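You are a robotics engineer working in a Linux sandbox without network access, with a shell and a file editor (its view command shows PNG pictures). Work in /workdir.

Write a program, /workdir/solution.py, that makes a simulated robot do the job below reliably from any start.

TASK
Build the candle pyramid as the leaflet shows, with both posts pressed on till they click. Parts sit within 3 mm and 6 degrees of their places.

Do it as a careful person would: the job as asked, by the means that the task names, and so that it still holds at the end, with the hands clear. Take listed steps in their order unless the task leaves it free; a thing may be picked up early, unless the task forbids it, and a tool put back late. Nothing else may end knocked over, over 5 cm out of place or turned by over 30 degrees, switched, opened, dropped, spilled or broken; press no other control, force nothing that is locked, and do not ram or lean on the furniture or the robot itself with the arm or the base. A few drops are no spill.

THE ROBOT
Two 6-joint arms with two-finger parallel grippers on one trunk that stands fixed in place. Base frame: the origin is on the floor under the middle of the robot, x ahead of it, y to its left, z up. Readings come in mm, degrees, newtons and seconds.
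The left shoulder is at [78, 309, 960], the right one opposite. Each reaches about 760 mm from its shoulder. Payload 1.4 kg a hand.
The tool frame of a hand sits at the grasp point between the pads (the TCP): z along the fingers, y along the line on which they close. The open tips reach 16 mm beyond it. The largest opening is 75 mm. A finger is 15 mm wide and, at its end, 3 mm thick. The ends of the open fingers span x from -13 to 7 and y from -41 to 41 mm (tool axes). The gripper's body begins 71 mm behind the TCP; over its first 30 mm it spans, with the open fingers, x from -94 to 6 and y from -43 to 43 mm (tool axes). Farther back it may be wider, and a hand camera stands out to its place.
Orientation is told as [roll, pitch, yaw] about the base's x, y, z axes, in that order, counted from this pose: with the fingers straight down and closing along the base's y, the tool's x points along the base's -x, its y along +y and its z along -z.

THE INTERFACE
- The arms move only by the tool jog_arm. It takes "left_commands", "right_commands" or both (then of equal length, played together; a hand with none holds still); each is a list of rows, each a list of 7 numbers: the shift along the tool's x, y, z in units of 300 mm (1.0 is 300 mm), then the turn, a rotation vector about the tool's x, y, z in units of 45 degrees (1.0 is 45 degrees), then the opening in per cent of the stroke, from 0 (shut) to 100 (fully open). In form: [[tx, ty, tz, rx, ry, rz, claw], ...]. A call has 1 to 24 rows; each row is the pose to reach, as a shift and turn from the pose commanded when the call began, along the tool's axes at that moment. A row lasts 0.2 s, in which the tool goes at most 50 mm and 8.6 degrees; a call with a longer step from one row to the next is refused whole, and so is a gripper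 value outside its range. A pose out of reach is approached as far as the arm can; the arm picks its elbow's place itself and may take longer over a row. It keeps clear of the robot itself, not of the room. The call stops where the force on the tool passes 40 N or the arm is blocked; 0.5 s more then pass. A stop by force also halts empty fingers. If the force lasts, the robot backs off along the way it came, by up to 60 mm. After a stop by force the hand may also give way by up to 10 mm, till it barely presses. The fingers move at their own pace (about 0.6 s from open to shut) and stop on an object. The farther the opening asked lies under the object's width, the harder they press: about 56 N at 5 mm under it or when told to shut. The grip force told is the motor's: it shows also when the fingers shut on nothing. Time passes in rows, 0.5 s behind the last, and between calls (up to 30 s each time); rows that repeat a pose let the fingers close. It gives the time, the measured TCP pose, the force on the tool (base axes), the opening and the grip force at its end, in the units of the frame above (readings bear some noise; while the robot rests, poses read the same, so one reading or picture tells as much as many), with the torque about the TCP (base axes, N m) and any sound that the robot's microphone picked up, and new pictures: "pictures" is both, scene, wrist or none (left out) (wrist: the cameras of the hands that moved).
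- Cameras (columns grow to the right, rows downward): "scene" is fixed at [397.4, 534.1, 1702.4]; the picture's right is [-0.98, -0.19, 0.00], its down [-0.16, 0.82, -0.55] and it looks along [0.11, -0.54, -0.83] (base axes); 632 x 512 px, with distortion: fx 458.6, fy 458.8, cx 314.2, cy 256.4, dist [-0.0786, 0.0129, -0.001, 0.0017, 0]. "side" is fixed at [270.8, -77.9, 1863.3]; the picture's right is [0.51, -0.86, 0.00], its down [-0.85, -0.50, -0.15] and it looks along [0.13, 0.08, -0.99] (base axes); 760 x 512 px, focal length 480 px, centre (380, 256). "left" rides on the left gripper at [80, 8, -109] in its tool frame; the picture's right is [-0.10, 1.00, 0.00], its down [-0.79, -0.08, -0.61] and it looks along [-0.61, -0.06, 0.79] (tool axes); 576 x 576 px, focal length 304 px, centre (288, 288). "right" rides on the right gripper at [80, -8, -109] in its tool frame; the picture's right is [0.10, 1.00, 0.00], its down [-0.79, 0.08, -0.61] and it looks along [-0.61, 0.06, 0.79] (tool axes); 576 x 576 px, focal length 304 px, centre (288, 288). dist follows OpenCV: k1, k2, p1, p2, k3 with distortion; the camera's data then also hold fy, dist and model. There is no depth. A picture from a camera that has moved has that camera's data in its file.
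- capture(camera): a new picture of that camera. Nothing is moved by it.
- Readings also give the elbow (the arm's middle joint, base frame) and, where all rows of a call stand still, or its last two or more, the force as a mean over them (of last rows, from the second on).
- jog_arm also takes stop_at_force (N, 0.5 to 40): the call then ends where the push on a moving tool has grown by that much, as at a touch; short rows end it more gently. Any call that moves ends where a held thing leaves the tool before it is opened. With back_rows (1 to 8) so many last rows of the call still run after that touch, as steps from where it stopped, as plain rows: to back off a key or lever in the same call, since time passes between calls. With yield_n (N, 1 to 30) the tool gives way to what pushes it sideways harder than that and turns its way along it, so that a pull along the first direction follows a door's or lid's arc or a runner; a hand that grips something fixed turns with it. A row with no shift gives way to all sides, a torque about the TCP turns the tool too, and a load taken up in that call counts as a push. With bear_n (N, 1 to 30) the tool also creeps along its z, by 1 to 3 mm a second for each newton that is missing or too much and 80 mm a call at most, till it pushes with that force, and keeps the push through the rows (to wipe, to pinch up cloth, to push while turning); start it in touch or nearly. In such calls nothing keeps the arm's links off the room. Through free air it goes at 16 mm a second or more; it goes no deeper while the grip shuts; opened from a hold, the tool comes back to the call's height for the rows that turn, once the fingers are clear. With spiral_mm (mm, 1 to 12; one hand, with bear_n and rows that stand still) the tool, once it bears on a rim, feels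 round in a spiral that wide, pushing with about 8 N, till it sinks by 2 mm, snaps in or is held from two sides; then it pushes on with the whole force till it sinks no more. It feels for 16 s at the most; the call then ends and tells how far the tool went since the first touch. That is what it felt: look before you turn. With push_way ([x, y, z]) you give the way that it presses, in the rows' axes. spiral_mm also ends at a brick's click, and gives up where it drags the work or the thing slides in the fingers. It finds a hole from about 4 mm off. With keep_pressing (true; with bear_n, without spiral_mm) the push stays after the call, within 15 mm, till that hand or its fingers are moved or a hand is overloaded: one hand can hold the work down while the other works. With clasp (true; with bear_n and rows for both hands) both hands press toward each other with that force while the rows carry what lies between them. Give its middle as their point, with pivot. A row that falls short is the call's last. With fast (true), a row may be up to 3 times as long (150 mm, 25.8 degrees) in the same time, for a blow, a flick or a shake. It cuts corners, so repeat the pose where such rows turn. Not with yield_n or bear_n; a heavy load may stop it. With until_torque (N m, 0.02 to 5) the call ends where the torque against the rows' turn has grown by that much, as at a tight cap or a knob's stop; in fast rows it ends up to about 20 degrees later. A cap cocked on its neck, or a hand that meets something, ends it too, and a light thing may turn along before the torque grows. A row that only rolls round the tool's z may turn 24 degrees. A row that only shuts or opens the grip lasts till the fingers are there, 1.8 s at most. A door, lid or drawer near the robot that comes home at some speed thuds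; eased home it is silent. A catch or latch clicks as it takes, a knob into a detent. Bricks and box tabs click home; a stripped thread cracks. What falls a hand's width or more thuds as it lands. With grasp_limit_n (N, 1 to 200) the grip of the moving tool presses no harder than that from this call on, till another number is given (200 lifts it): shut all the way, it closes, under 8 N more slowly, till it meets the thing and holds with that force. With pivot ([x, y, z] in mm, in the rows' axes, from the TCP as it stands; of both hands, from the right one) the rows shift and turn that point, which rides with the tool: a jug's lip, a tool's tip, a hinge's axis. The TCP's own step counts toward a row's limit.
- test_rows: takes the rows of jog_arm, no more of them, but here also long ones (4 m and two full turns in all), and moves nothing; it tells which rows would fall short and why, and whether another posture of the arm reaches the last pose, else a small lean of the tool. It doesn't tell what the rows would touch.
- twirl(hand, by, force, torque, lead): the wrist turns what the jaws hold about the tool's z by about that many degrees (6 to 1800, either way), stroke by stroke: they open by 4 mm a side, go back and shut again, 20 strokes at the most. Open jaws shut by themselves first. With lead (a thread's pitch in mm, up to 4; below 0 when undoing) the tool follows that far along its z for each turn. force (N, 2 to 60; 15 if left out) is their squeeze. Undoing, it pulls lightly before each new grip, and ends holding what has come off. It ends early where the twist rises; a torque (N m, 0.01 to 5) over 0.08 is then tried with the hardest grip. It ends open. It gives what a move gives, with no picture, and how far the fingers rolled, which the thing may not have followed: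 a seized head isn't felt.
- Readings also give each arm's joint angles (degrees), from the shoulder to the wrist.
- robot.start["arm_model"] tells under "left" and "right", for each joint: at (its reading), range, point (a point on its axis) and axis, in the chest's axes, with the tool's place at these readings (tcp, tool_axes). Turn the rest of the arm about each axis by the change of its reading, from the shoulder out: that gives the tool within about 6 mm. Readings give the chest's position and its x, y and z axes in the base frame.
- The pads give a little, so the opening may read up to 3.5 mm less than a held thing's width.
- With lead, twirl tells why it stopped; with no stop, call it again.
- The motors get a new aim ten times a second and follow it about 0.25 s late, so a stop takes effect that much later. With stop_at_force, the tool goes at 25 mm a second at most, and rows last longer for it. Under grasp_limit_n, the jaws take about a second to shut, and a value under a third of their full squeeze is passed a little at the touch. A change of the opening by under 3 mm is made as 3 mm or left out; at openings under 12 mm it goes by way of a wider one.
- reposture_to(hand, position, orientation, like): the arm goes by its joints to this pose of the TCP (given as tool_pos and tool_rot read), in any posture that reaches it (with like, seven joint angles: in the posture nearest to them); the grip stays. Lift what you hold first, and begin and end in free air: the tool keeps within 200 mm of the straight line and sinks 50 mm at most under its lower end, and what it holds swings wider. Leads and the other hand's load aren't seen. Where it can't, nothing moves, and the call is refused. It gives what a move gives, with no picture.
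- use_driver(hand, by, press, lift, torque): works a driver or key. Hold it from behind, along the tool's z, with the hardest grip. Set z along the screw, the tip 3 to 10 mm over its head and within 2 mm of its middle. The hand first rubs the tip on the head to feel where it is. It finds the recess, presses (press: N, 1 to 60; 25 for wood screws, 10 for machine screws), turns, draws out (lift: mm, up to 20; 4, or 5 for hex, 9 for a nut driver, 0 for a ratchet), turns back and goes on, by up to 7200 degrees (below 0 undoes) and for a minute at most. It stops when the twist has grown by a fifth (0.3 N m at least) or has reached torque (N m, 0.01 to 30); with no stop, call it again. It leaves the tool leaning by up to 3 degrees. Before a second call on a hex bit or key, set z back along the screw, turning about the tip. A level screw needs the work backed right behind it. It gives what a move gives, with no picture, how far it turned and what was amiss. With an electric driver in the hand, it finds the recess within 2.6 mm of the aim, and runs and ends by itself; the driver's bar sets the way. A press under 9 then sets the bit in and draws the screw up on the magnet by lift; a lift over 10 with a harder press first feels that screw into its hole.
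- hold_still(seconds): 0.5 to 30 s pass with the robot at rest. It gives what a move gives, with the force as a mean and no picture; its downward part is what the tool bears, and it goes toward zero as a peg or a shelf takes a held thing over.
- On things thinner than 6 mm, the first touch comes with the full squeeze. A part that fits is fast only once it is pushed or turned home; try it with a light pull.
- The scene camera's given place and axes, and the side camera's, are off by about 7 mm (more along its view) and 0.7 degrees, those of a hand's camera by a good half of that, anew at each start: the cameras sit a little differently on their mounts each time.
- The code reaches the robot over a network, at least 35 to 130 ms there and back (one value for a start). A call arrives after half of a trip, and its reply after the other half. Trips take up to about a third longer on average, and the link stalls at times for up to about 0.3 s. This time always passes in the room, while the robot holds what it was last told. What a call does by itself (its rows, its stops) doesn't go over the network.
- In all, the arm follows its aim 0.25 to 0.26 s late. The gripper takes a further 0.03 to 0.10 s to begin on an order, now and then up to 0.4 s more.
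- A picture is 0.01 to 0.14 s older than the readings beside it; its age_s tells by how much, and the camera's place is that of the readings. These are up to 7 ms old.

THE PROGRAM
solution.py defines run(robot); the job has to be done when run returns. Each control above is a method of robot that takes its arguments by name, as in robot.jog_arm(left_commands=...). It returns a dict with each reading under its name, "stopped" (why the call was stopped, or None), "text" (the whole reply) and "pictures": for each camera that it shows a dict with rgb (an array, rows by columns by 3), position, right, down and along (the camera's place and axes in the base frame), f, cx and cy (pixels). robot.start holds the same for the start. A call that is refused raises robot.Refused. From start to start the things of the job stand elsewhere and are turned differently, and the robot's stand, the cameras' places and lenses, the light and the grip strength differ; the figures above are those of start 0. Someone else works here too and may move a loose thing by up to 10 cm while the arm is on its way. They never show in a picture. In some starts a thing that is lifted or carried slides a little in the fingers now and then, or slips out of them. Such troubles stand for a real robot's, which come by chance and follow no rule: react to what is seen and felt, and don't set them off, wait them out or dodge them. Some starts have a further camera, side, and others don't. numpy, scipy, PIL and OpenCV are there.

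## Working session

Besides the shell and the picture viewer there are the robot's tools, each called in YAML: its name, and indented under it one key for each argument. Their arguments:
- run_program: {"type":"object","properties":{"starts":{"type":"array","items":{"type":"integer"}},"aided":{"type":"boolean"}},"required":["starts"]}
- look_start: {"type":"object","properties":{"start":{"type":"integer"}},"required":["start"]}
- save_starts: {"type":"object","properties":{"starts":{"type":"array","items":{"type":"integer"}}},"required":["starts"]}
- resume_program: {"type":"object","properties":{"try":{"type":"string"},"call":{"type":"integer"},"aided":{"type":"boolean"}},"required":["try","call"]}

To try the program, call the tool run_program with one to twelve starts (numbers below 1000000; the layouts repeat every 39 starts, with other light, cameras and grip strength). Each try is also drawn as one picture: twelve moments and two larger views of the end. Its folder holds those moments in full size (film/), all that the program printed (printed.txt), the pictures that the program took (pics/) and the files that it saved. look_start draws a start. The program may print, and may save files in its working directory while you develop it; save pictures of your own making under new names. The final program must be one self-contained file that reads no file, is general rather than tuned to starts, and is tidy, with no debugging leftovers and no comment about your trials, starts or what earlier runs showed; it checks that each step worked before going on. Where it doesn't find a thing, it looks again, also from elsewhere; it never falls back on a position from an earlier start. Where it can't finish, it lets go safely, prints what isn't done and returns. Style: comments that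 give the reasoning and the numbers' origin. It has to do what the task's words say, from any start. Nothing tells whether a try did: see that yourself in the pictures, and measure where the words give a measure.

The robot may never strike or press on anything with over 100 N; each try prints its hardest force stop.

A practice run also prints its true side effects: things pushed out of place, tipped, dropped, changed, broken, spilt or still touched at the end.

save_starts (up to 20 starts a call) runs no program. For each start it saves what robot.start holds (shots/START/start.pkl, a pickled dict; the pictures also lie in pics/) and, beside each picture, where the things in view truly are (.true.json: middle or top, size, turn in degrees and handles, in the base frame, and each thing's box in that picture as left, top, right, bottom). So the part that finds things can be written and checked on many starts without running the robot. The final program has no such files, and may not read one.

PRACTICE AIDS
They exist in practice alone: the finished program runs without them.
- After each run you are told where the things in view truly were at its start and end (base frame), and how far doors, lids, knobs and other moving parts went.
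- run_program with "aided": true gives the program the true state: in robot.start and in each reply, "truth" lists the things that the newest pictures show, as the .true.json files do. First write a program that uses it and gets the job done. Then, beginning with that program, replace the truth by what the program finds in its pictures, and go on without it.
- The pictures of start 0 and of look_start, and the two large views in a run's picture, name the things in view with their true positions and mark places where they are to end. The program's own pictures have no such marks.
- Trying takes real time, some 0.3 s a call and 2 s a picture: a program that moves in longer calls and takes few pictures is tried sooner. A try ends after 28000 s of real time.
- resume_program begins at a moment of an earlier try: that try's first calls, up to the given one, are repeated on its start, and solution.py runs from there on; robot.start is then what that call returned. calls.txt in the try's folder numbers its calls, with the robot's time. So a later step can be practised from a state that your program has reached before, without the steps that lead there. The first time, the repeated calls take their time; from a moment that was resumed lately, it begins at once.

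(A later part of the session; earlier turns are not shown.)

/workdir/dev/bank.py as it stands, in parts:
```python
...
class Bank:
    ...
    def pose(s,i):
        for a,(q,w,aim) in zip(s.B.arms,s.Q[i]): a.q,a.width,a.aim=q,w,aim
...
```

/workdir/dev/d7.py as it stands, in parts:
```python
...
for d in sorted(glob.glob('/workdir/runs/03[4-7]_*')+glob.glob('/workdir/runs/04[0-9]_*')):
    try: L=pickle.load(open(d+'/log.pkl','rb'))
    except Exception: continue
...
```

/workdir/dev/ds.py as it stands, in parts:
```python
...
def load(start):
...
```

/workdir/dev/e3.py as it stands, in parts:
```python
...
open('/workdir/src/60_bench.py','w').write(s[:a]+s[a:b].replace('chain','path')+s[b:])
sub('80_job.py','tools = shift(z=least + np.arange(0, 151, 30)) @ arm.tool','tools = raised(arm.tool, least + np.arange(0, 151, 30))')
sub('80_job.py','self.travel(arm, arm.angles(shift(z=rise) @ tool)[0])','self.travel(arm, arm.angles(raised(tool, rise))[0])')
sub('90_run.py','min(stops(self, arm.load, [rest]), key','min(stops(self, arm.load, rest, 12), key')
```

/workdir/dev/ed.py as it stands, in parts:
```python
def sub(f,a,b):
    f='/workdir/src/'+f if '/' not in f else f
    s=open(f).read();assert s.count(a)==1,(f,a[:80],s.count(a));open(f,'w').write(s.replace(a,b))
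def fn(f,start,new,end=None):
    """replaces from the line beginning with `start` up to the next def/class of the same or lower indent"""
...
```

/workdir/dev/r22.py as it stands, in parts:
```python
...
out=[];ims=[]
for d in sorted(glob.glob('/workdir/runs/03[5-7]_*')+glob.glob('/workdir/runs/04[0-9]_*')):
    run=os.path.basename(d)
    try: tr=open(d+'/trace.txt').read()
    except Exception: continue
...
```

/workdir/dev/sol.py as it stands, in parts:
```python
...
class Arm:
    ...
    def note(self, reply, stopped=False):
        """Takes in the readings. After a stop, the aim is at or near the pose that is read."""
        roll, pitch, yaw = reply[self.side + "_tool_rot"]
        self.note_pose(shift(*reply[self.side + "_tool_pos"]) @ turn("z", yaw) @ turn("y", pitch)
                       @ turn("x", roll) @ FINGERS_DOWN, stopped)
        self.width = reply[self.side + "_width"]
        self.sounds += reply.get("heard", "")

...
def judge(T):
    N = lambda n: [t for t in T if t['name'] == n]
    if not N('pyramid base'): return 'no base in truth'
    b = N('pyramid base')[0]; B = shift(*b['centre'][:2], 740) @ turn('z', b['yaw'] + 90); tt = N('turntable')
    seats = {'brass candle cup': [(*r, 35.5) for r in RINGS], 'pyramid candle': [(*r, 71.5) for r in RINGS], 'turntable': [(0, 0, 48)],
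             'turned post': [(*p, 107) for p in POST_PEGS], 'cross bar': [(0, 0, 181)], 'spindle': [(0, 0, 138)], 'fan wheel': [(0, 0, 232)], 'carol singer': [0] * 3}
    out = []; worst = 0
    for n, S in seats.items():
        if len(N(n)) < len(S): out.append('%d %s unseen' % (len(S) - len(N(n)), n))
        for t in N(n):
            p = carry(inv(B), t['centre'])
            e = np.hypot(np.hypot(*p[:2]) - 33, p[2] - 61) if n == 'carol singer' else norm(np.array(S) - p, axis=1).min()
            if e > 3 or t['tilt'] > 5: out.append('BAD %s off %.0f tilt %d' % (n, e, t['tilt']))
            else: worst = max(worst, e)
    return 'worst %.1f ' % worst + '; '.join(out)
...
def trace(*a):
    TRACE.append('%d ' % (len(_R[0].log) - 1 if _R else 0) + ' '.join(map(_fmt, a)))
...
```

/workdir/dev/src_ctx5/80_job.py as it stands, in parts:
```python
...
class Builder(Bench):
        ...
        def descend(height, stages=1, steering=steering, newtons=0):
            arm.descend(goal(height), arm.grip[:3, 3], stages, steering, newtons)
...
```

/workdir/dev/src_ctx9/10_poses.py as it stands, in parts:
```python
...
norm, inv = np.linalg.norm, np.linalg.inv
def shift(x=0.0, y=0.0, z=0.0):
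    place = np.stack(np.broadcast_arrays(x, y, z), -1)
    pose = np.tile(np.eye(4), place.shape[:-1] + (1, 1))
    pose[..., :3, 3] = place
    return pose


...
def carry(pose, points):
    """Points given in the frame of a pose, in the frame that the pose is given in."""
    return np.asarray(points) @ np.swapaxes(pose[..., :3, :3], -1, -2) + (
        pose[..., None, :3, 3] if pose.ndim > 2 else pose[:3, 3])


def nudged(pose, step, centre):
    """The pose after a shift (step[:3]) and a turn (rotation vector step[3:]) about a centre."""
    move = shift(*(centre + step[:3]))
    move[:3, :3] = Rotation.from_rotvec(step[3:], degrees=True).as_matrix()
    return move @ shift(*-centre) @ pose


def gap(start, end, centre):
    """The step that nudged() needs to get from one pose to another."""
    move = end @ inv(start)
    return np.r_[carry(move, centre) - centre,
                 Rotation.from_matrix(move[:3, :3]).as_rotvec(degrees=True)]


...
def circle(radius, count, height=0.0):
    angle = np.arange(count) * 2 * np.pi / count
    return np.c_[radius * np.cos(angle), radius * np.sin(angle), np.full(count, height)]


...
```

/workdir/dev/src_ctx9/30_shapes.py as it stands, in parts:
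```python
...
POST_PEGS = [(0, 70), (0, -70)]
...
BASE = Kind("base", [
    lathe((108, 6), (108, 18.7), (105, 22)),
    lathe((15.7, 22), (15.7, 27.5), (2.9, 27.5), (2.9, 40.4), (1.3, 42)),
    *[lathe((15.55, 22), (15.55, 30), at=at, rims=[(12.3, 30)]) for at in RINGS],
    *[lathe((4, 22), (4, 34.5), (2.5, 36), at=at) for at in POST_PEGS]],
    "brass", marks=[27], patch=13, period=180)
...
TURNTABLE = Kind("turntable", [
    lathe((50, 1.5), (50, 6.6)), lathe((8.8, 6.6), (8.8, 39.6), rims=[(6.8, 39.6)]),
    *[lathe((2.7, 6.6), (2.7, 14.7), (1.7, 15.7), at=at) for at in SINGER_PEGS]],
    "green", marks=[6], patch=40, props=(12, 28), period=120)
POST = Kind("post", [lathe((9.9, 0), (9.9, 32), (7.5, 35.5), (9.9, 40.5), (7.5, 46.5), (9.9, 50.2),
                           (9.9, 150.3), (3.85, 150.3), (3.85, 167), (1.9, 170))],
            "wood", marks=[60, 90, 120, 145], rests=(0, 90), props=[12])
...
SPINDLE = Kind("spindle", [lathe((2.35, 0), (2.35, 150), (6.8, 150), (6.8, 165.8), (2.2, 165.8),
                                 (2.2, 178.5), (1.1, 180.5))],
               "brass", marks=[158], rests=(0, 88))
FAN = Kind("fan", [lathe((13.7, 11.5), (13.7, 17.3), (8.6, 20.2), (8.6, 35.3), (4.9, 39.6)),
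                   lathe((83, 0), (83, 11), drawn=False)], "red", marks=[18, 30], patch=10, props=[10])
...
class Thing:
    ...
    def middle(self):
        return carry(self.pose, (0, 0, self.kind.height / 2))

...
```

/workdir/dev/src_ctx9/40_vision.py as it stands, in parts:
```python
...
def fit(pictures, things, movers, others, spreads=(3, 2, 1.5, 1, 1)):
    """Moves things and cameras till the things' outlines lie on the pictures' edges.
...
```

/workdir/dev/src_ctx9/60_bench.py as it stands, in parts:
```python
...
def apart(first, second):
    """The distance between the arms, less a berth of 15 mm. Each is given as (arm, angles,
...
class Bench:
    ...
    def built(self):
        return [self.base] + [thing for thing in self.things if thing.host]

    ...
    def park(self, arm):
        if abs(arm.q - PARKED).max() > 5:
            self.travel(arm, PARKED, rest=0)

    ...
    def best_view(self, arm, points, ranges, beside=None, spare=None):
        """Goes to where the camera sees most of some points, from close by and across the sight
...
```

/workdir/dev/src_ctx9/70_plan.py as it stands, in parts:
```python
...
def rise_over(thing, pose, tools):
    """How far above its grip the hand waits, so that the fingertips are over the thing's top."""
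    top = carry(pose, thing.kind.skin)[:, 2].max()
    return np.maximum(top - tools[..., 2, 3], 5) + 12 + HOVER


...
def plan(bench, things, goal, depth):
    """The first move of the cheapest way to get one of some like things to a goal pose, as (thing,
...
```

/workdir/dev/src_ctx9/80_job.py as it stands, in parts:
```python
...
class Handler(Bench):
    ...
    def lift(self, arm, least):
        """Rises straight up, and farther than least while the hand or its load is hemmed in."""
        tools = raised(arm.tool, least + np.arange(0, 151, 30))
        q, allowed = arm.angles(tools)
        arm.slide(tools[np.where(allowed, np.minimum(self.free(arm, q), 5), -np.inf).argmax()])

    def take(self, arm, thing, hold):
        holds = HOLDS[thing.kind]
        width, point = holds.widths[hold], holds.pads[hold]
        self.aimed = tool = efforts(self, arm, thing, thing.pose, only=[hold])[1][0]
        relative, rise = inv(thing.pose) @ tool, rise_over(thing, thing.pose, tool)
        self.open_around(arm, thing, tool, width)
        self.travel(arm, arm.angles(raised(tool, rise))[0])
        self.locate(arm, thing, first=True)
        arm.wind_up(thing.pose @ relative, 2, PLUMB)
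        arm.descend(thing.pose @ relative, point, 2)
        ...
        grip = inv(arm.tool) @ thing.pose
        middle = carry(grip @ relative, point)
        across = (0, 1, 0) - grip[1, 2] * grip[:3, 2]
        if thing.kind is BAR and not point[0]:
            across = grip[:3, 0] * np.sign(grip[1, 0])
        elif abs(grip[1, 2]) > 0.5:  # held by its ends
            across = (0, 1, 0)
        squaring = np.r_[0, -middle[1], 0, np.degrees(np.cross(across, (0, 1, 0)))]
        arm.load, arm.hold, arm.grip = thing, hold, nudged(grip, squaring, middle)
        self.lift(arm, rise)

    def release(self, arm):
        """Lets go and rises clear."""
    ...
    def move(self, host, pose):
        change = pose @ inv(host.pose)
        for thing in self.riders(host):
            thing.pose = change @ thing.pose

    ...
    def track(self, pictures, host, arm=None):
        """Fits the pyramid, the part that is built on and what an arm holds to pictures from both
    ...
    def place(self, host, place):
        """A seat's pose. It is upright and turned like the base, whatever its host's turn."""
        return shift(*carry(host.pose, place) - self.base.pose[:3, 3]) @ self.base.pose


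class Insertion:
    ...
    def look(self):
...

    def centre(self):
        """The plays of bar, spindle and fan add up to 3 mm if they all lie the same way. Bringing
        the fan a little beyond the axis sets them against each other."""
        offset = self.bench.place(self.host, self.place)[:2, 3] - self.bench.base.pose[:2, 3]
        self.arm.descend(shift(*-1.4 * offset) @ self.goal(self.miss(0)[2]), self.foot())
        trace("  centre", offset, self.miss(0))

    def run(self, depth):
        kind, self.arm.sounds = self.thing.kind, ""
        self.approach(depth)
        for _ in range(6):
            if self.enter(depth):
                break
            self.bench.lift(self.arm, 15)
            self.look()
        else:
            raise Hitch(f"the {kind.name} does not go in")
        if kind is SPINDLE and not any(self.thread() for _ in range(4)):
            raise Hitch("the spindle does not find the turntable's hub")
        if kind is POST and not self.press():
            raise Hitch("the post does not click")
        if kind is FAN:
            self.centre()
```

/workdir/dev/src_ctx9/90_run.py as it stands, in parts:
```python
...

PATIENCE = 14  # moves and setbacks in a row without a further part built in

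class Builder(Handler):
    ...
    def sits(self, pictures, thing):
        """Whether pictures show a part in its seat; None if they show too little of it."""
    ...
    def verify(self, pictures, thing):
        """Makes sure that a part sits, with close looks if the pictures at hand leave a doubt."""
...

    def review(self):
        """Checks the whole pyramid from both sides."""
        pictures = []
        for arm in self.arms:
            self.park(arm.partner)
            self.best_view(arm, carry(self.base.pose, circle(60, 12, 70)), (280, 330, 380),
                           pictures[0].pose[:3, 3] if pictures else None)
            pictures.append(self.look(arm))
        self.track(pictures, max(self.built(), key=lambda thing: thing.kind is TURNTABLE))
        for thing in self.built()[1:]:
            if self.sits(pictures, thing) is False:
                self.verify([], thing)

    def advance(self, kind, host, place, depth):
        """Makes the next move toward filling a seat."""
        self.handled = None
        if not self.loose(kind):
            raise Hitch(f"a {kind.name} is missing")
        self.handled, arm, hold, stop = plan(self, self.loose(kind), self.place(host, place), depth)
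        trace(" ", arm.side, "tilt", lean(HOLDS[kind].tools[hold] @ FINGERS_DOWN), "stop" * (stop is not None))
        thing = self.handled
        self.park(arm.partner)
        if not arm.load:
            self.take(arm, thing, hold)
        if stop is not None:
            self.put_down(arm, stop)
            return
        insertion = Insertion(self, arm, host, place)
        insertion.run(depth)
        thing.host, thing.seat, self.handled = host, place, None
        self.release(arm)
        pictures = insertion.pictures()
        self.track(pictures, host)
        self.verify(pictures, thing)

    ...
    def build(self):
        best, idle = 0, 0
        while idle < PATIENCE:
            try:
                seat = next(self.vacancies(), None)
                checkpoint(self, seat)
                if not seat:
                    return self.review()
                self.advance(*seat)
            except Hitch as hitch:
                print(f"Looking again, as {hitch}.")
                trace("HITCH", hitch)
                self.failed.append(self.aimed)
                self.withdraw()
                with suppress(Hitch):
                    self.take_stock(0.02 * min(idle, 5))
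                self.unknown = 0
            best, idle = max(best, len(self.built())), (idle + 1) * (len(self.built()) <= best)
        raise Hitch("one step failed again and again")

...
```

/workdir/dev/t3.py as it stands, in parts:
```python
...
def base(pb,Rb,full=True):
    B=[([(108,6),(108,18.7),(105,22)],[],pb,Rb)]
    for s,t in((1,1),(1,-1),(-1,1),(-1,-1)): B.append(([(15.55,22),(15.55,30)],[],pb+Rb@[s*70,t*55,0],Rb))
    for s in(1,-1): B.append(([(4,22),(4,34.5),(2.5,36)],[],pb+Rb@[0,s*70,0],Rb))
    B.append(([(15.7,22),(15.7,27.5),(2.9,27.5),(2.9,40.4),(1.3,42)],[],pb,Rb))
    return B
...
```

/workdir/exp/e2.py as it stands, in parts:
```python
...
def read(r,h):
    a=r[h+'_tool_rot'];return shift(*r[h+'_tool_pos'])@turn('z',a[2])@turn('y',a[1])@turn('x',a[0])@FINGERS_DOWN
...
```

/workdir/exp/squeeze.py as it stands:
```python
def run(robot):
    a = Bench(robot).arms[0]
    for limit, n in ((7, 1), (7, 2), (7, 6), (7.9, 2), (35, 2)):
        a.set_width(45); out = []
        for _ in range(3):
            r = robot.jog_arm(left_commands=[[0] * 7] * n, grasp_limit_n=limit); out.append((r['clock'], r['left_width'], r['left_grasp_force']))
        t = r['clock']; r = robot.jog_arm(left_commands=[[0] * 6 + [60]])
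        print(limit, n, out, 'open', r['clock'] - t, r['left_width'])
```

View /workdir/v/x.png

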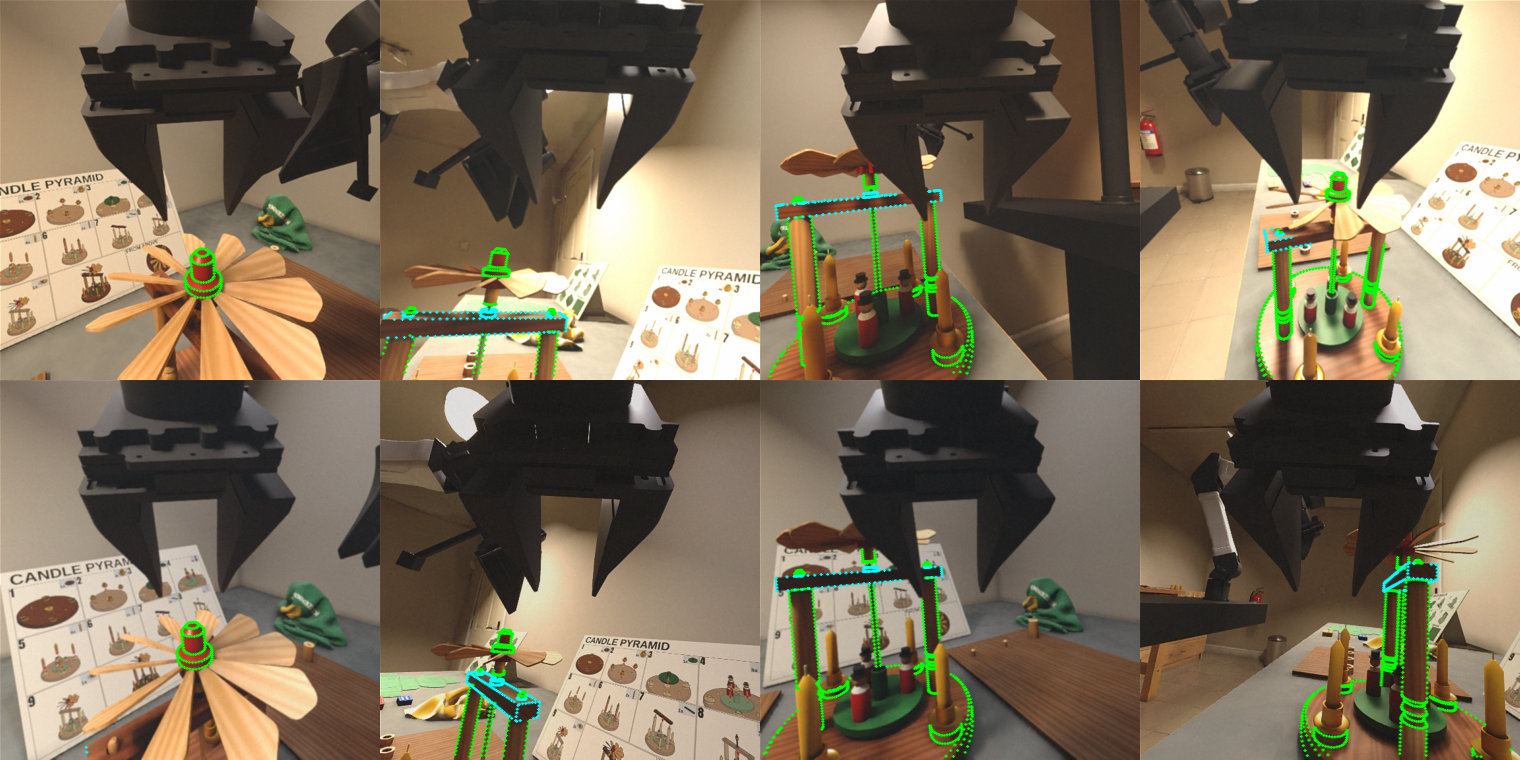

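```bash
cd /workdir/dev; cat > d8.py <<'E'
import sys,pickle,glob
from sol import *
np.set_printoptions(precision=1,suppress=True,linewidth=200)
for d in [d for a in sys.argv[1:] for d in sorted(glob.glob('/workdir/runs/'+a+'*'))]:
    try: L=pickle.load(open(d+'/log.pkl','rb'));tr=open(d+'/trace.txt').read().split('\n')
    except Exception: continue
    c=[l for l in tr if ' centre ' in l]
    if not c: continue
    n=int(c[-1].split()[0]);b=[t for t in L[-1][2]['truth'] if t['name']=='pyramid base'][0]['centre'];side='left' if 'left_commands' in L[n][1] else 'right';s=''
    p0=np.array(L[n-1][2].get(side+'_tool_pos') or L[n-3][2][side+'_tool_pos'])
    for i in range(n-1,n+4):
        T={t['name']:np.subtract(t['centre'],b)[:2].astype(int) for t in L[i][2].get('truth',[])};p=L[i][2].get(side+'_tool_pos')
        s+=' |%d,%d b%s'%(*T.get('fan wheel',(9,9)),'%d,%d'%tuple(T.get('cross bar',(9,9))))+(' h%s'%(p-p0)[:2] if p and i in(n,n+1) else '')
    print(d[-3:],side[0],c[-1].split('centre')[1].split(']')[0]+']',s)
E
python d8.py 037_ 040_
```

```text
237 l  [-0.4 -0.4]  |0,-1 b0,-1 |2,-2 b0,-1 h[ 2.6 -0.3] |2,-1 b0,-1 h[ 2.5 -0.4] |2,-1 b0,-1 |2,-1 b0,-1
238 l  [-1.2 -1.8]  |0,-3 b0,-1 |2,0 b0,0 h[2.2 4.3] |2,1 b0,0 h[2.5 4.6] |2,-1 b0,0 |2,-1 b0,0
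278 l  [0.3 -2.3]  |2,-2 b0,-1 |2,-1 b0,-1 h[0.2 0.8] |2,-1 b0,-1 h[0.5 1.1] |2,-2 b0,-1 |2,-2 b0,-1
280 l  [-1.3 1.3]  |1,0 b0,0 |0,-1 b0,0 h[-0.3 -1.1] |0,-1 b0,0 h[-0.4 -1. ] |-2,0 b0,0 |-2,0 b0,0
281 l  [-1.4 -0.6]  |-2,-2 b-1,0 |-1,-1 b-1,0 h[ 1.6 -0.2] |0,-1 b-1,0 h[ 1.9 -0.7] |-2,-2 b-1,0 |-2,-2 b-1,0
282 l  [3.1 -0.3]  |3,-1 b1,0 |2,-1 b1,0 h[-1.3 -0.5] |2,-1 b1,0 h[-1.1 -0.4] |3,-1 b1,0 |3,-1 b1,0
285 l  [1.5 -2.3]  |3,-1 b1,0 |1,0 b1,0 h[-1.1  1.7] |1,1 b1,0 h[-1.6  0.9] |2,-1 b1,0 |2,-1 b1,0
287 l  [-0.6 -0.8]  |-2,-2 b-1,0 |0,1 b-1,0 h[1.8 2.5] |0,1 b-1,0 h[1.9 2.6] |-2,1 b-1,0 |-2,1 b-1,0
284 l  [4.2 -3.3]  |3,-2 b1,-1 |2,-1 b1,-1 h[-0.9  1.5] |2,-1 b1,-1 h[-1.   1.5] |2,-2 b1,-1 |2,-2 b1,-1
293 l  [-1.7 -2.9]  |-2,0 b-1,0 |0,1 b-1,0 h[2.1 2.5] |0,2 b-1,0 h[2.1 2.4] |-1,2 b-1,0 |-1,2 b-1,0
294 l  [1.9 -0.8]  |3,-2 b1,-1 |1,-2 b1,-1 h[-2.4  0. ] |1,-2 b1,-1 h[-2.5  0. ] |2,-2 b1,-1 |2,-2 b1,-1
296 l  [1.2 1.8]  |3,0 b1,0 |3,0 b1,0 h[ 0.  -1.1] |3,0 b1,0 h[ 0.  -0.6] |2,0 b0,0 |2,0 b0,0
299 l  [-1.8 -1.6]  |1,0 b0,1 |2,2 b1,1 h[1.5 2.2] |2,2 b1,1 h[1.7 2.1] |2,3 b1,1 |2,3 b1,1
302 l  [-1.9 1.8]  |2,-1 b1,0 |3,-1 b1,0 h[ 0.8 -0.1] |3,-1 b1,0 h[0.9 0.3] |3,-1 b1,0 |3,-1 b1,0
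304 l  [-1.1 1.0]  |0,2 b0,0 |1,1 b0,0 h[ 1.  -1.5] |1,1 b0,0 h[ 1.  -1.4] |1,2 b0,0 |1,2 b0,0
306 l  [-0.6 -0.6]  |1,-1 b0,-1 |1,0 b0,-1 h[0.5 1.2] |1,0 b0,-1 h[0.4 1. ] |-1,0 b0,-1 |-1,0 b0,-1
307 l  [-0.3 1.3]  |3,0 b1,0 |2,-1 b1,0 h[-0.7 -0.8] |2,-1 b1,0 h[-0.5 -0.5] |3,0 b1,0 |3,0 b1,0
308 l  [-2.6 -1.8]  |0,-1 b-1,-1 |1,1 b0,0 h[0.9 2.2] |1,1 b0,0 h[0.6 1.8] |1,1 b0,0 |1,1 b0,0
```

```bash
cd /workdir; cat exp/late.py; cd dev; python - <<'E'
from ed import *
fn('80_job.py','    def centre(','')
sub('80_job.py','''        if kind is FAN:
            self.centre()
''','')
sub('80_job.py','    def take(self, arm, thing, hold):\n','    def grasp(self, arm, thing, hold):\n')
sub('80_job.py','''        arm.load, arm.hold, arm.grip = thing, hold, nudged(grip, squaring, middle)
        self.lift(arm, rise)
''','''        arm.load, arm.hold, arm.grip = thing, hold, nudged(grip, squaring, middle)
''')
sub('90_run.py','''            self.take(arm, thing, hold)
''','''            self.grasp(arm, thing, hold)
            self.lift(arm, rise_over(thing, thing.pose, arm.tool))
''')
fn('90_run.py','    def review(','''    def both_sides(self, points):
        """A picture from each hand of some points (base's frame), from well apart."""
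        pictures = []
        for arm in self.arms:
            self.park(arm.partner)
            self.best_view(arm, carry(self.base.pose, points), (280, 330, 380),
                           pictures[0].pose[:3, 3] if pictures else None)
            pictures.append(self.look(arm))
        return pictures

    def review(self):
        """Checks the whole pyramid."""
        pictures = self.both_sides(circle(60, 12, 70))
        self.track(pictures, max(self.built(), key=lambda thing: thing.kind is TURNTABLE))
        for thing in self.built()[1:]:
            if self.sits(pictures, thing) is False:
                self.verify([], thing)

    def gauge(self, fan):
        """How far the fan's hub stands off the axis that the base and the posts mark."""
        pictures = self.both_sides(np.r_[circle(10, 8, 241), [(*peg, z) for peg in POST_PEGS
                                                              for z in (60, 110, 160)]])
        self.move(fan.host, self.place(self.base, fan.host.seat))
        fan.pose = self.place(fan.host, fan.seat)
        self.track(pictures, self.base)
        cameras = [([each], each.pose, (2, 2, 2, 0.4, 0.4, 0.4)) for each in pictures]
        plays = [([fan], fan.pose, (1, 1, 1, 1, 1, 1)), ([fan, fan.host], fan.host.pose, (1, 1, 1, 1, 1, 1))]
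        fit(pictures, [thing for thing in self.things if thing.kind in (BASE, POST, SPINDLE, FAN)],
            cameras + plays, self.things, (4, 3, 2, 1.5, 1, 1))
        trace("  gauge", (fan.middle() - self.base.middle())[:2], norm((fan.middle() - self.base.middle())[:2]), fan.score, fan.seen)
        return (fan.middle() - self.base.middle())[:2]

    def nudge(self, fan, way):
        _, arm, hold, _ = plan(self, [fan], fan.pose, 0)
        self.park(arm.partner)
        self.grasp(arm, fan, hold)
        spindle, fan.host = fan.host, None  # after a hitch it would have to be put on anew
        goal, hub = shift(*way) @ fan.pose @ inv(arm.grip), carry(arm.grip, (0, 0, 20))
        trace("  nudge", gap(arm.tool, goal, carry(arm.tool, hub)))
        for stages in (2, 1, 1):
            arm.descend(goal, hub, stages)
            trace("  nudged", gap(arm.tool, goal, carry(arm.tool, hub)))
        self.release(arm)
        fan.host = spindle

    def centre(self, fan):
        """Being top-heavy, spindle and fan always lean by about LEAN to some side. If the bar lies
        the same way in its mm of play, the fan is 3 mm off. Moving the fan to LEAN beyond the axis
        draws the bar back to the middle."""
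        for _ in range(6):
            offset = self.gauge(fan)
            if norm(offset) < 2.4:
                return
            self.nudge(fan, -offset * (1 + LEAN / norm(offset)))
''')
sub('90_run.py','''PATIENCE = 14''','''LEAN = 1.9
PATIENCE = 14''')
sub('90_run.py','''                if not seat:
                    return self.review()
''','''                if not seat:
                    self.centre(next(thing for thing in self.things if thing.kind is FAN))
                    return self.review()
''')
E
cd ..; tail -25 src/80_job.py; cat dev/ed.py; cat dev/sim.py | head -60
```

```text
STEPS = [s for s in STEPS if s[0] in (TURNTABLE, POST, BAR, SPINDLE, FAN)]
LIMIT = (2400, 4)
        return self.miss(0)[2] < HUB_DEPTH - 8

    def press(self):
        """Pushes a post down, harder each time. Returns whether it has clicked."""
        for newtons in PRESSES:
            if "snap" not in self.arm.sounds:
                self.arm.press(self.foot(), newtons)
                trace("  press", newtons, self.miss(0), self.arm.sounds, self.arm.strain(self.foot(), newtons))
        return "snap" in self.arm.sounds


    def run(self, depth):
        kind, self.arm.sounds = self.thing.kind, ""
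        self.approach(depth)
        for _ in range(6):
            if self.enter(depth):
                break
            self.bench.lift(self.arm, 15)
            self.look()
        else:
            raise Hitch(f"the {kind.name} does not go in")
        if kind is SPINDLE and not any(self.thread() for _ in range(4)):
            raise Hitch("the spindle does not find the turntable's hub")
        if kind is POST and not self.press():
            raise Hitch("the post does not click")
def sub(f,a,b):
    f='/workdir/src/'+f if '/' not in f else f
    s=open(f).read();assert s.count(a)==1,(f,a[:80],s.count(a));open(f,'w').write(s.replace(a,b))
def fn(f,start,new,end=None):
    """replaces from the line beginning with `start` up to the next def/class of the same or lower indent"""
    import re
    f='/workdir/src/'+f if '/' not in f else f
    L=open(f).read().split('\n');i=[k for k,l in enumerate(L) if l.startswith(start)];assert len(i)==1,(start,i);i=i[0]
    ind=len(start)-len(start.lstrip());j=i+1
    while j<len(L) and not (L[j].strip() and len(L[j])-len(L[j].lstrip())<=ind): j+=1
    while L[j-1].strip()=='' : j-=1
    L[i:j]=new.rstrip('\n').split('\n') if new else []
    open(f,'w').write('\n'.join(L))
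"""python sim.py N...: runs build() on a synthetic bench (layout N%39, seed N) with mock arms and mock vision."""
import os;os.environ['OPENBLAS_NUM_THREADS']='1'
import sys,pickle,json,glob,time,io,contextlib,sol
from sol import *
from mock import Mock
cv2.setNumThreads(1);np.set_printoptions(precision=1,suppress=True,linewidth=200)
NAMES={'brass candle cup':CUP,'pyramid candle':CANDLE,'turntable':TURNTABLE,'carol singer':SINGER,'cross bar':BAR,'spindle':SPINDLE,'fan wheel':FAN,'pyramid base':BASE}
class Robot(Mock):
    def jog_arm(s,left_commands=None,right_commands=None,**k):
        a=s.b.arms[left_commands is None];R=np.array(left_commands or right_commands);D=shift(*R[:,:3].T*300);D[:,:3,:3]=Rotation.from_rotvec(R[:,3:6]*45,degrees=True).as_matrix()
        q=angles(a.sign,links(a.sign,a.aim)[2]@D)
        class N: links=staticmethod(lambda q:links(a.sign,q));load=None
        c,r=spheres(N,q,a.width);g=(slab_distance(c)-r).min()
        if g<3: trace('WARN guard %.0f'%g)
        s.thick=HOLDS[a.load.kind].widths[a.hold] if a.load else s.next if R[-1,6]==0 else 0
        return Mock.jog_arm(s,left_commands,right_commands)
    def capture(s,camera):
        s.log.append(0);a=s.b.arms[camera=='right'];C=links(a.sign,s.q.get(a.side,a.q))[2]@a.given_mount
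        return {'pictures':{camera:dict(position=C[:3,3],right=C[:3,0],down=C[:3,1],along=C[:3,2],f=304,cx=288,cy=288)}}
def pinit(s,arm,raw,arms):
    s.arm,s.focal,s.centre=arm,304,np.array([287.5,287.5]);s.postures={e:(e.q.copy(),e.width) for e in arms};s.tone=np.zeros((576,576,0));s.refresh()
Picture.__init__=pinit
def mfit(pictures,things,movers,others,*a):
    c=sys._getframe(1).f_code.co_name
    for t in things:
        t.score,t.seen=.6,200
        if c in('locate','sits','follow_load'):
            n=sum(len(p.edges(t,others)[0]) for p in pictures)
            if n<50: trace('WARN',c,t.kind.name,'seen',n)
    if things[-1].kind is FAN and len(things)>2:
        n=len(pictures[1].edges([t for t in things if t.kind is SPINDLE][0],others)[0])
        if n<20: trace('WARN spindle seen',n)
sol.fit=mfit;sol.snap=lambda *a,**k:0.5;Handler.find_turn=lambda *a:0;Builder.take_stock=lambda s,m:0;sol.checkpoint=lambda b,seat:trace('==',seat and seat[0].name);sol.PATIENCE=6
tk,pr=Handler.take,Arm.press
def take(s,a,t,h): s.robot.next=HOLDS[t.kind].widths[h];tk(s,a,t,h)
def press(a,p,n): trace('strain',abs(a.strain(p,30)).max());a.sounds='snap'
Handler.take,Arm.press=take,press
def bench(n):
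    rng=np.random.default_rng(n);T={}
    for f in glob.glob(f'/workdir/shots/{n%39}/pics/*.true.json'):
        for t in json.load(open(f))['things']: T[(t['name'],tuple(t['centre']))]=t
    R=Robot();R.start=pickle.load(open(f'/workdir/shots/{n%39}/start.pkl','rb'));B=R.b=Builder(R);sol._R[:]=[R]
    sp=np.array([t for t in T.values() if t['name']=='spindle'][0]['centre'][:2])
    d=GROUND[...,:2]-sp;tray=(d[...,0]>-255)&(d[...,0]<68)&((d[...,1]>-40)&(d[...,1]<207)|(d[...,1]>492)&(d[...,1]<737));B.floor=np.where(tray,TRAY,TABLE)
    for t in sorted(T.values(),key=lambda t:t['name']!='pyramid base'):
        k=NAMES[t['name']];c=np.array(t['centre'],float)
        if t['tilt']>15: P=turn('z',rng.uniform(0,360))@turn('y',t['tilt']);P=shift(*c-carry(P,(0,0,k.height/2)))@P
        else: P=shift(*c[:2],TRAY if t['foot_top_z'][0]>744 else TABLE)@turn('z',t['yaw']+90)
        B.things.append(Thing(k,P))
        if k in HOLDERS: B.things.append(Thing(HOLDERS[k],shift(*c[:2],TRAY)))
    B.things+=[Thing(POST,shift(*sp+(0,y),TRAY)) for y in(85,165)];B.base=B.things[0];B.unknown=0
    rims=np.concatenate([t.middle()+circle(t.kind.radius+25,16) for t in B.things])
    among=cv2.fillConvexPoly(np.zeros(tray.shape,np.uint8),cv2.convexHull(np.int32(cell(rims)[::-1]).T),1)>0
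    B.room=3*sum(distance_transform_edt(among&(d[...,0]>-300)&l) for l in(tray,~tray))
    B.wall=B.base.pose[1,3]-WALL;B.back=max(t.middle()[0]+t.kind.radius for t in B.things)
    for a in B.arms: a.q=a.aim=PARKED.copy();a.flaws[:]=0
    return B
def go(n):
    B=bench(n);sol.TRACE.clear();t=time.process_time();end='OK'
    with contextlib.redirect_stdout(io.StringIO()):
```

```bash
cd /workdir; wc -l src/*.py; cat src/90_run.py
```

```text
    77 src/10_poses.py
   263 src/20_arm.py
   218 src/30_shapes.py
   151 src/40_vision.py
   178 src/50_finding.py
   330 src/60_bench.py
   168 src/70_plan.py
   334 src/80_job.py
   235 src/90_run.py
  1954 total


# --------------------------------------------------------------------------------------------
# The job
# --------------------------------------------------------------------------------------------

LEAN = 1.9
PATIENCE = 14  # moves and setbacks in a row without a further part built in


class Builder(Handler):
    def vacancies(self):
        """The seats still to fill, in the leaflet's order, and within a step the far ones first."""
        for kind, host_kind, places, depth in STEPS:
            filled = [(thing.host, thing.seat) for thing in self.things if thing.kind is kind]
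            seats = [(host, place) for host in self.built() if host.kind is host_kind
                     for place in places if (host, place) not in filled]
            for seat in sorted(seats, key=lambda seat: -self.place(*seat)[0, 3]):
                yield kind, *seat, depth

    def sits(self, pictures, thing):
        """Whether pictures show a part in its seat; None if they show too little of it."""
        seat = self.place(thing.host, thing.seat)
        trials = [Thing(thing.kind, pose) for pose in (
            thing.pose, seat @ turn("z", bearing((inv(seat) @ thing.pose)[:, 0])))]
        for trial in trials:
            fit(pictures, [trial], [([trial], trial.pose, (3, 3, 3, 5, 5, 5))], self.besides(thing))
        best = max(trials, key=lambda trial: trial.score)
        offset = inv(seat) @ best.pose
        trace("  sits", thing.kind.name, offset[:3, 3], lean(offset), best.score, best.seen)
        if best.seen < 60 and thing.kind is not POST:
            return None
        # The seats leave about a mm of play, so a part as low as this can only be in its seat.
        # A post has clicked, and pulling at it would lift the whole pyramid.
        if thing.kind is POST or (best.score > 0.25 and lean(offset) < 7
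                                  and norm(offset[:3, 3] / (4.5, 4.5, 3)) < 1):
            thing.pose = seat @ turn("z", bearing(offset[:, 0]) if thing.kind is TURNTABLE else 0)
            return True
        thing.pose = best.pose
        return False

    def verify(self, pictures, thing):
        """Makes sure that a part sits, with close looks if the pictures at hand leave a doubt."""
        if not self.sits(pictures, thing):
            for arm in self.arms:
                self.park(arm)
            pictures = self.inspect(thing.middle())
            self.track(pictures, thing.host)
            if self.sits(pictures, thing) is False:
                for rider in self.riders(thing):
                    rider.host = rider.seat = None
                raise Hitch(f"the {thing.kind.name} is not in its seat")

    def both_sides(self, points):
        """A picture from each hand of some points (base's frame), from well apart."""
        pictures = []
        for arm in self.arms:
            self.park(arm.partner)
            self.best_view(arm, carry(self.base.pose, points), (280, 330, 380),
                           pictures[0].pose[:3, 3] if pictures else None)
            pictures.append(self.look(arm))
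        return pictures

    def review(self):
        """Checks the whole pyramid."""
        pictures = self.both_sides(circle(60, 12, 70))
        self.track(pictures, max(self.built(), key=lambda thing: thing.kind is TURNTABLE))
        for thing in self.built()[1:]:
            if self.sits(pictures, thing) is False:
                self.verify([], thing)

    def gauge(self, fan):
        """How far the fan's hub stands off the axis that the base and the posts mark."""
        pictures = self.both_sides(np.r_[circle(10, 8, 241), [(*peg, z) for peg in POST_PEGS
                                                              for z in (60, 110, 160)]])
        self.move(fan.host, self.place(self.base, fan.host.seat))
        fan.pose = self.place(fan.host, fan.seat)
        self.track(pictures, self.base)
        cameras = [([each], each.pose, (2, 2, 2, 0.4, 0.4, 0.4)) for each in pictures]
        plays = [([fan], fan.pose, (1, 1, 1, 1, 1, 1)), ([fan, fan.host], fan.host.pose, (1, 1, 1, 1, 1, 1))]
        fit(pictures, [thing for thing in self.things if thing.kind in (BASE, POST, SPINDLE, FAN)],
            cameras + plays, self.things, (4, 3, 2, 1.5, 1, 1))
        trace("  gauge", (fan.middle() - self.base.middle())[:2], norm((fan.middle() - self.base.middle())[:2]), fan.score, fan.seen)
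        return (fan.middle() - self.base.middle())[:2]

    def nudge(self, fan, way):
        _, arm, hold, _ = plan(self, [fan], fan.pose, 0)
        self.park(arm.partner)
        self.grasp(arm, fan, hold)
        spindle, fan.host = fan.host, None  # after a hitch it would have to be put on anew
        goal, hub = shift(*way) @ fan.pose @ inv(arm.grip), carry(arm.grip, (0, 0, 20))
        trace("  nudge", gap(arm.tool, goal, carry(arm.tool, hub)))
        for stages in (2, 1, 1):
            arm.descend(goal, hub, stages)
            trace("  nudged", gap(arm.tool, goal, carry(arm.tool, hub)))
        self.release(arm)
        fan.host = spindle

    def centre(self, fan):
        """Being top-heavy, spindle and fan always lean by about LEAN to some side. If the bar lies
        the same way in its mm of play, the fan is 3 mm off. Moving the fan to LEAN beyond the axis
        draws the bar back to the middle."""
        for _ in range(6):
            offset = self.gauge(fan)
            if norm(offset) < 2.4:
                return
            self.nudge(fan, -offset * (1 + LEAN / norm(offset)))

    def advance(self, kind, host, place, depth):
        """Makes the next move toward filling a seat."""
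        self.handled = None
        if not self.loose(kind):
            raise Hitch(f"a {kind.name} is missing")
        self.handled, arm, hold, stop = plan(self, self.loose(kind), self.place(host, place), depth)
        trace(" ", arm.side, "tilt", lean(HOLDS[kind].tools[hold] @ FINGERS_DOWN), "stop" * (stop is not None))
        thing = self.handled
        self.park(arm.partner)
        if not arm.load:
            self.grasp(arm, thing, hold)
            self.lift(arm, rise_over(thing, thing.pose, arm.tool))
        if stop is not None:
            self.put_down(arm, stop)
            return
        insertion = Insertion(self, arm, host, place)
        insertion.run(depth)
        thing.host, thing.seat, self.handled = host, place, None
        self.release(arm)
        pictures = insertion.pictures()
        self.track(pictures, host)
        self.verify(pictures, thing)

    def withdraw(self):
        """Takes both hands up and away from whatever they may be touching."""
        for arm in self.arms:
            with suppress(Hitch):
                arm.relax()
            with suppress(Hitch):
                if arm.load and arm.load.kind is not BAR:
                    arm.hold = HOLDS[arm.load.kind].nearest(arm.grip, arm.width)
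                elif not arm.load and not arm.claw:
                    arm.set_width(STROKE / 2)
                if self.free(arm, arm.q[None])[0] < MARGIN:
                    self.lift(arm, 35)

    def find_base(self, pictures):
        """Finds the pyramid within 12 cm of its last place: first its round rim, then its turn."""
        pictures, start = nearest(pictures, self.base.middle(), []), self.base.pose
        trials = [Thing(BASE, shift(x, y) @ start) for x, y in product(range(-120, 121, 24), repeat=2)]
        for trial in sorted(trials, key=lambda trial: -snap(pictures, trial, [], 12))[:4] if pictures else []:
            self.move(self.base, trial.pose)
            self.find_turn(pictures, self.base, 45)
            with suppress(Hitch):
                return self.track(pictures, self.base)
        self.move(self.base, start)
        raise Hitch("the pyramid's base is not to be seen")

    def take_stock(self, mercy):
        """Looks over the table again, and searches for all that is no longer where it was. mercy
        lowers the score that a match needs."""
        self.unknown = TRAY + SPINDLE.height - 5
        pictures = self.tour()
        self.find_base(pictures)
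        with suppress(Hitch):
            self.review()
        for thing in [thing for kind in PARTS for thing in self.loose(kind)]:
            if all(thing is not arm.load for arm in self.arms):
                trial, others = copy(thing), self.besides(thing)
                refine(nearest(pictures, thing.middle(), others), trial, others)
                trace("  stock", thing.kind.name, trial.middle() - thing.middle(), trial.score, trial.seen)
                if thing is self.handled or trial.score < 0.28 and trial.seen > 40:
                    self.things.remove(thing)
                    self.vacated.insert(0, np.r_[thing.middle()[:2], TRAY + 10])
        self.find_parts(pictures, 1, mercy)
        # What is still missing may be where it was after all, or lie among the parts built in.
        for place in [*self.vacated[:4], *carry(self.base.pose, circle(80, 4, 30))]:
            if any(map(self.missing, PARTS)):
                pictures += self.inspect(place)
                self.find_parts(pictures, 1, mercy)

    def prepare(self):
        for _ in range(3):
            try:
                return self.survey()
            except Hitch as hitch:
                print(f"Surveying again, as {hitch}.")
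                trace("HITCH", hitch)
                self.withdraw()
        raise Hitch("the arms could not be calibrated")

    def build(self):
        best, idle = 0, 0
        while idle < PATIENCE:
            try:
                seat = next(self.vacancies(), None)
                checkpoint(self, seat)
                if not seat:
                    self.centre(next(thing for thing in self.things if thing.kind is FAN))
                    return self.review()
                self.advance(*seat)
            except Hitch as hitch:
                print(f"Looking again, as {hitch}.")
                trace("HITCH", hitch)
                self.failed.append(self.aimed)
                self.withdraw()
                with suppress(Hitch):
                    self.take_stock(0.02 * min(idle, 5))
                self.unknown = 0
            best, idle = max(best, len(self.built())), (idle + 1) * (len(self.built()) <= best)
        raise Hitch("one step failed again and again")

    def leave(self):
        """Puts down what a hand still holds, and takes both arms away."""
        self.withdraw()
        for arm in sorted(self.arms, key=lambda arm: bool(arm.load)):
            for tilt in arm.load.kind.rests if arm.load else []:
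                with suppress(Hitch):
                    if arm.load:
                        self.put_down(arm, min(stops(self, arm.load, tilt, 12), key=lambda pose: efforts(
                            self, arm, arm.load, pose, 0, [arm.hold])[0][0]))
            with suppress(Hitch):
                self.park(arm)


def run(robot):
    builder = Builder(robot)
    try:
        builder.prepare()
        builder.build()
        print("The candle pyramid is built.")
    except Hitch as hitch:
        done = [thing.kind for thing in builder.things if thing.host]
        print(f"Giving up, as {hitch}. Not built in:", ", ".join(
            f"{PARTS[kind] - done.count(kind)} x {kind.name}"
            for kind, *_ in STEPS if done.count(kind) < PARTS[kind]) or "nothing")
    builder.leave()
```

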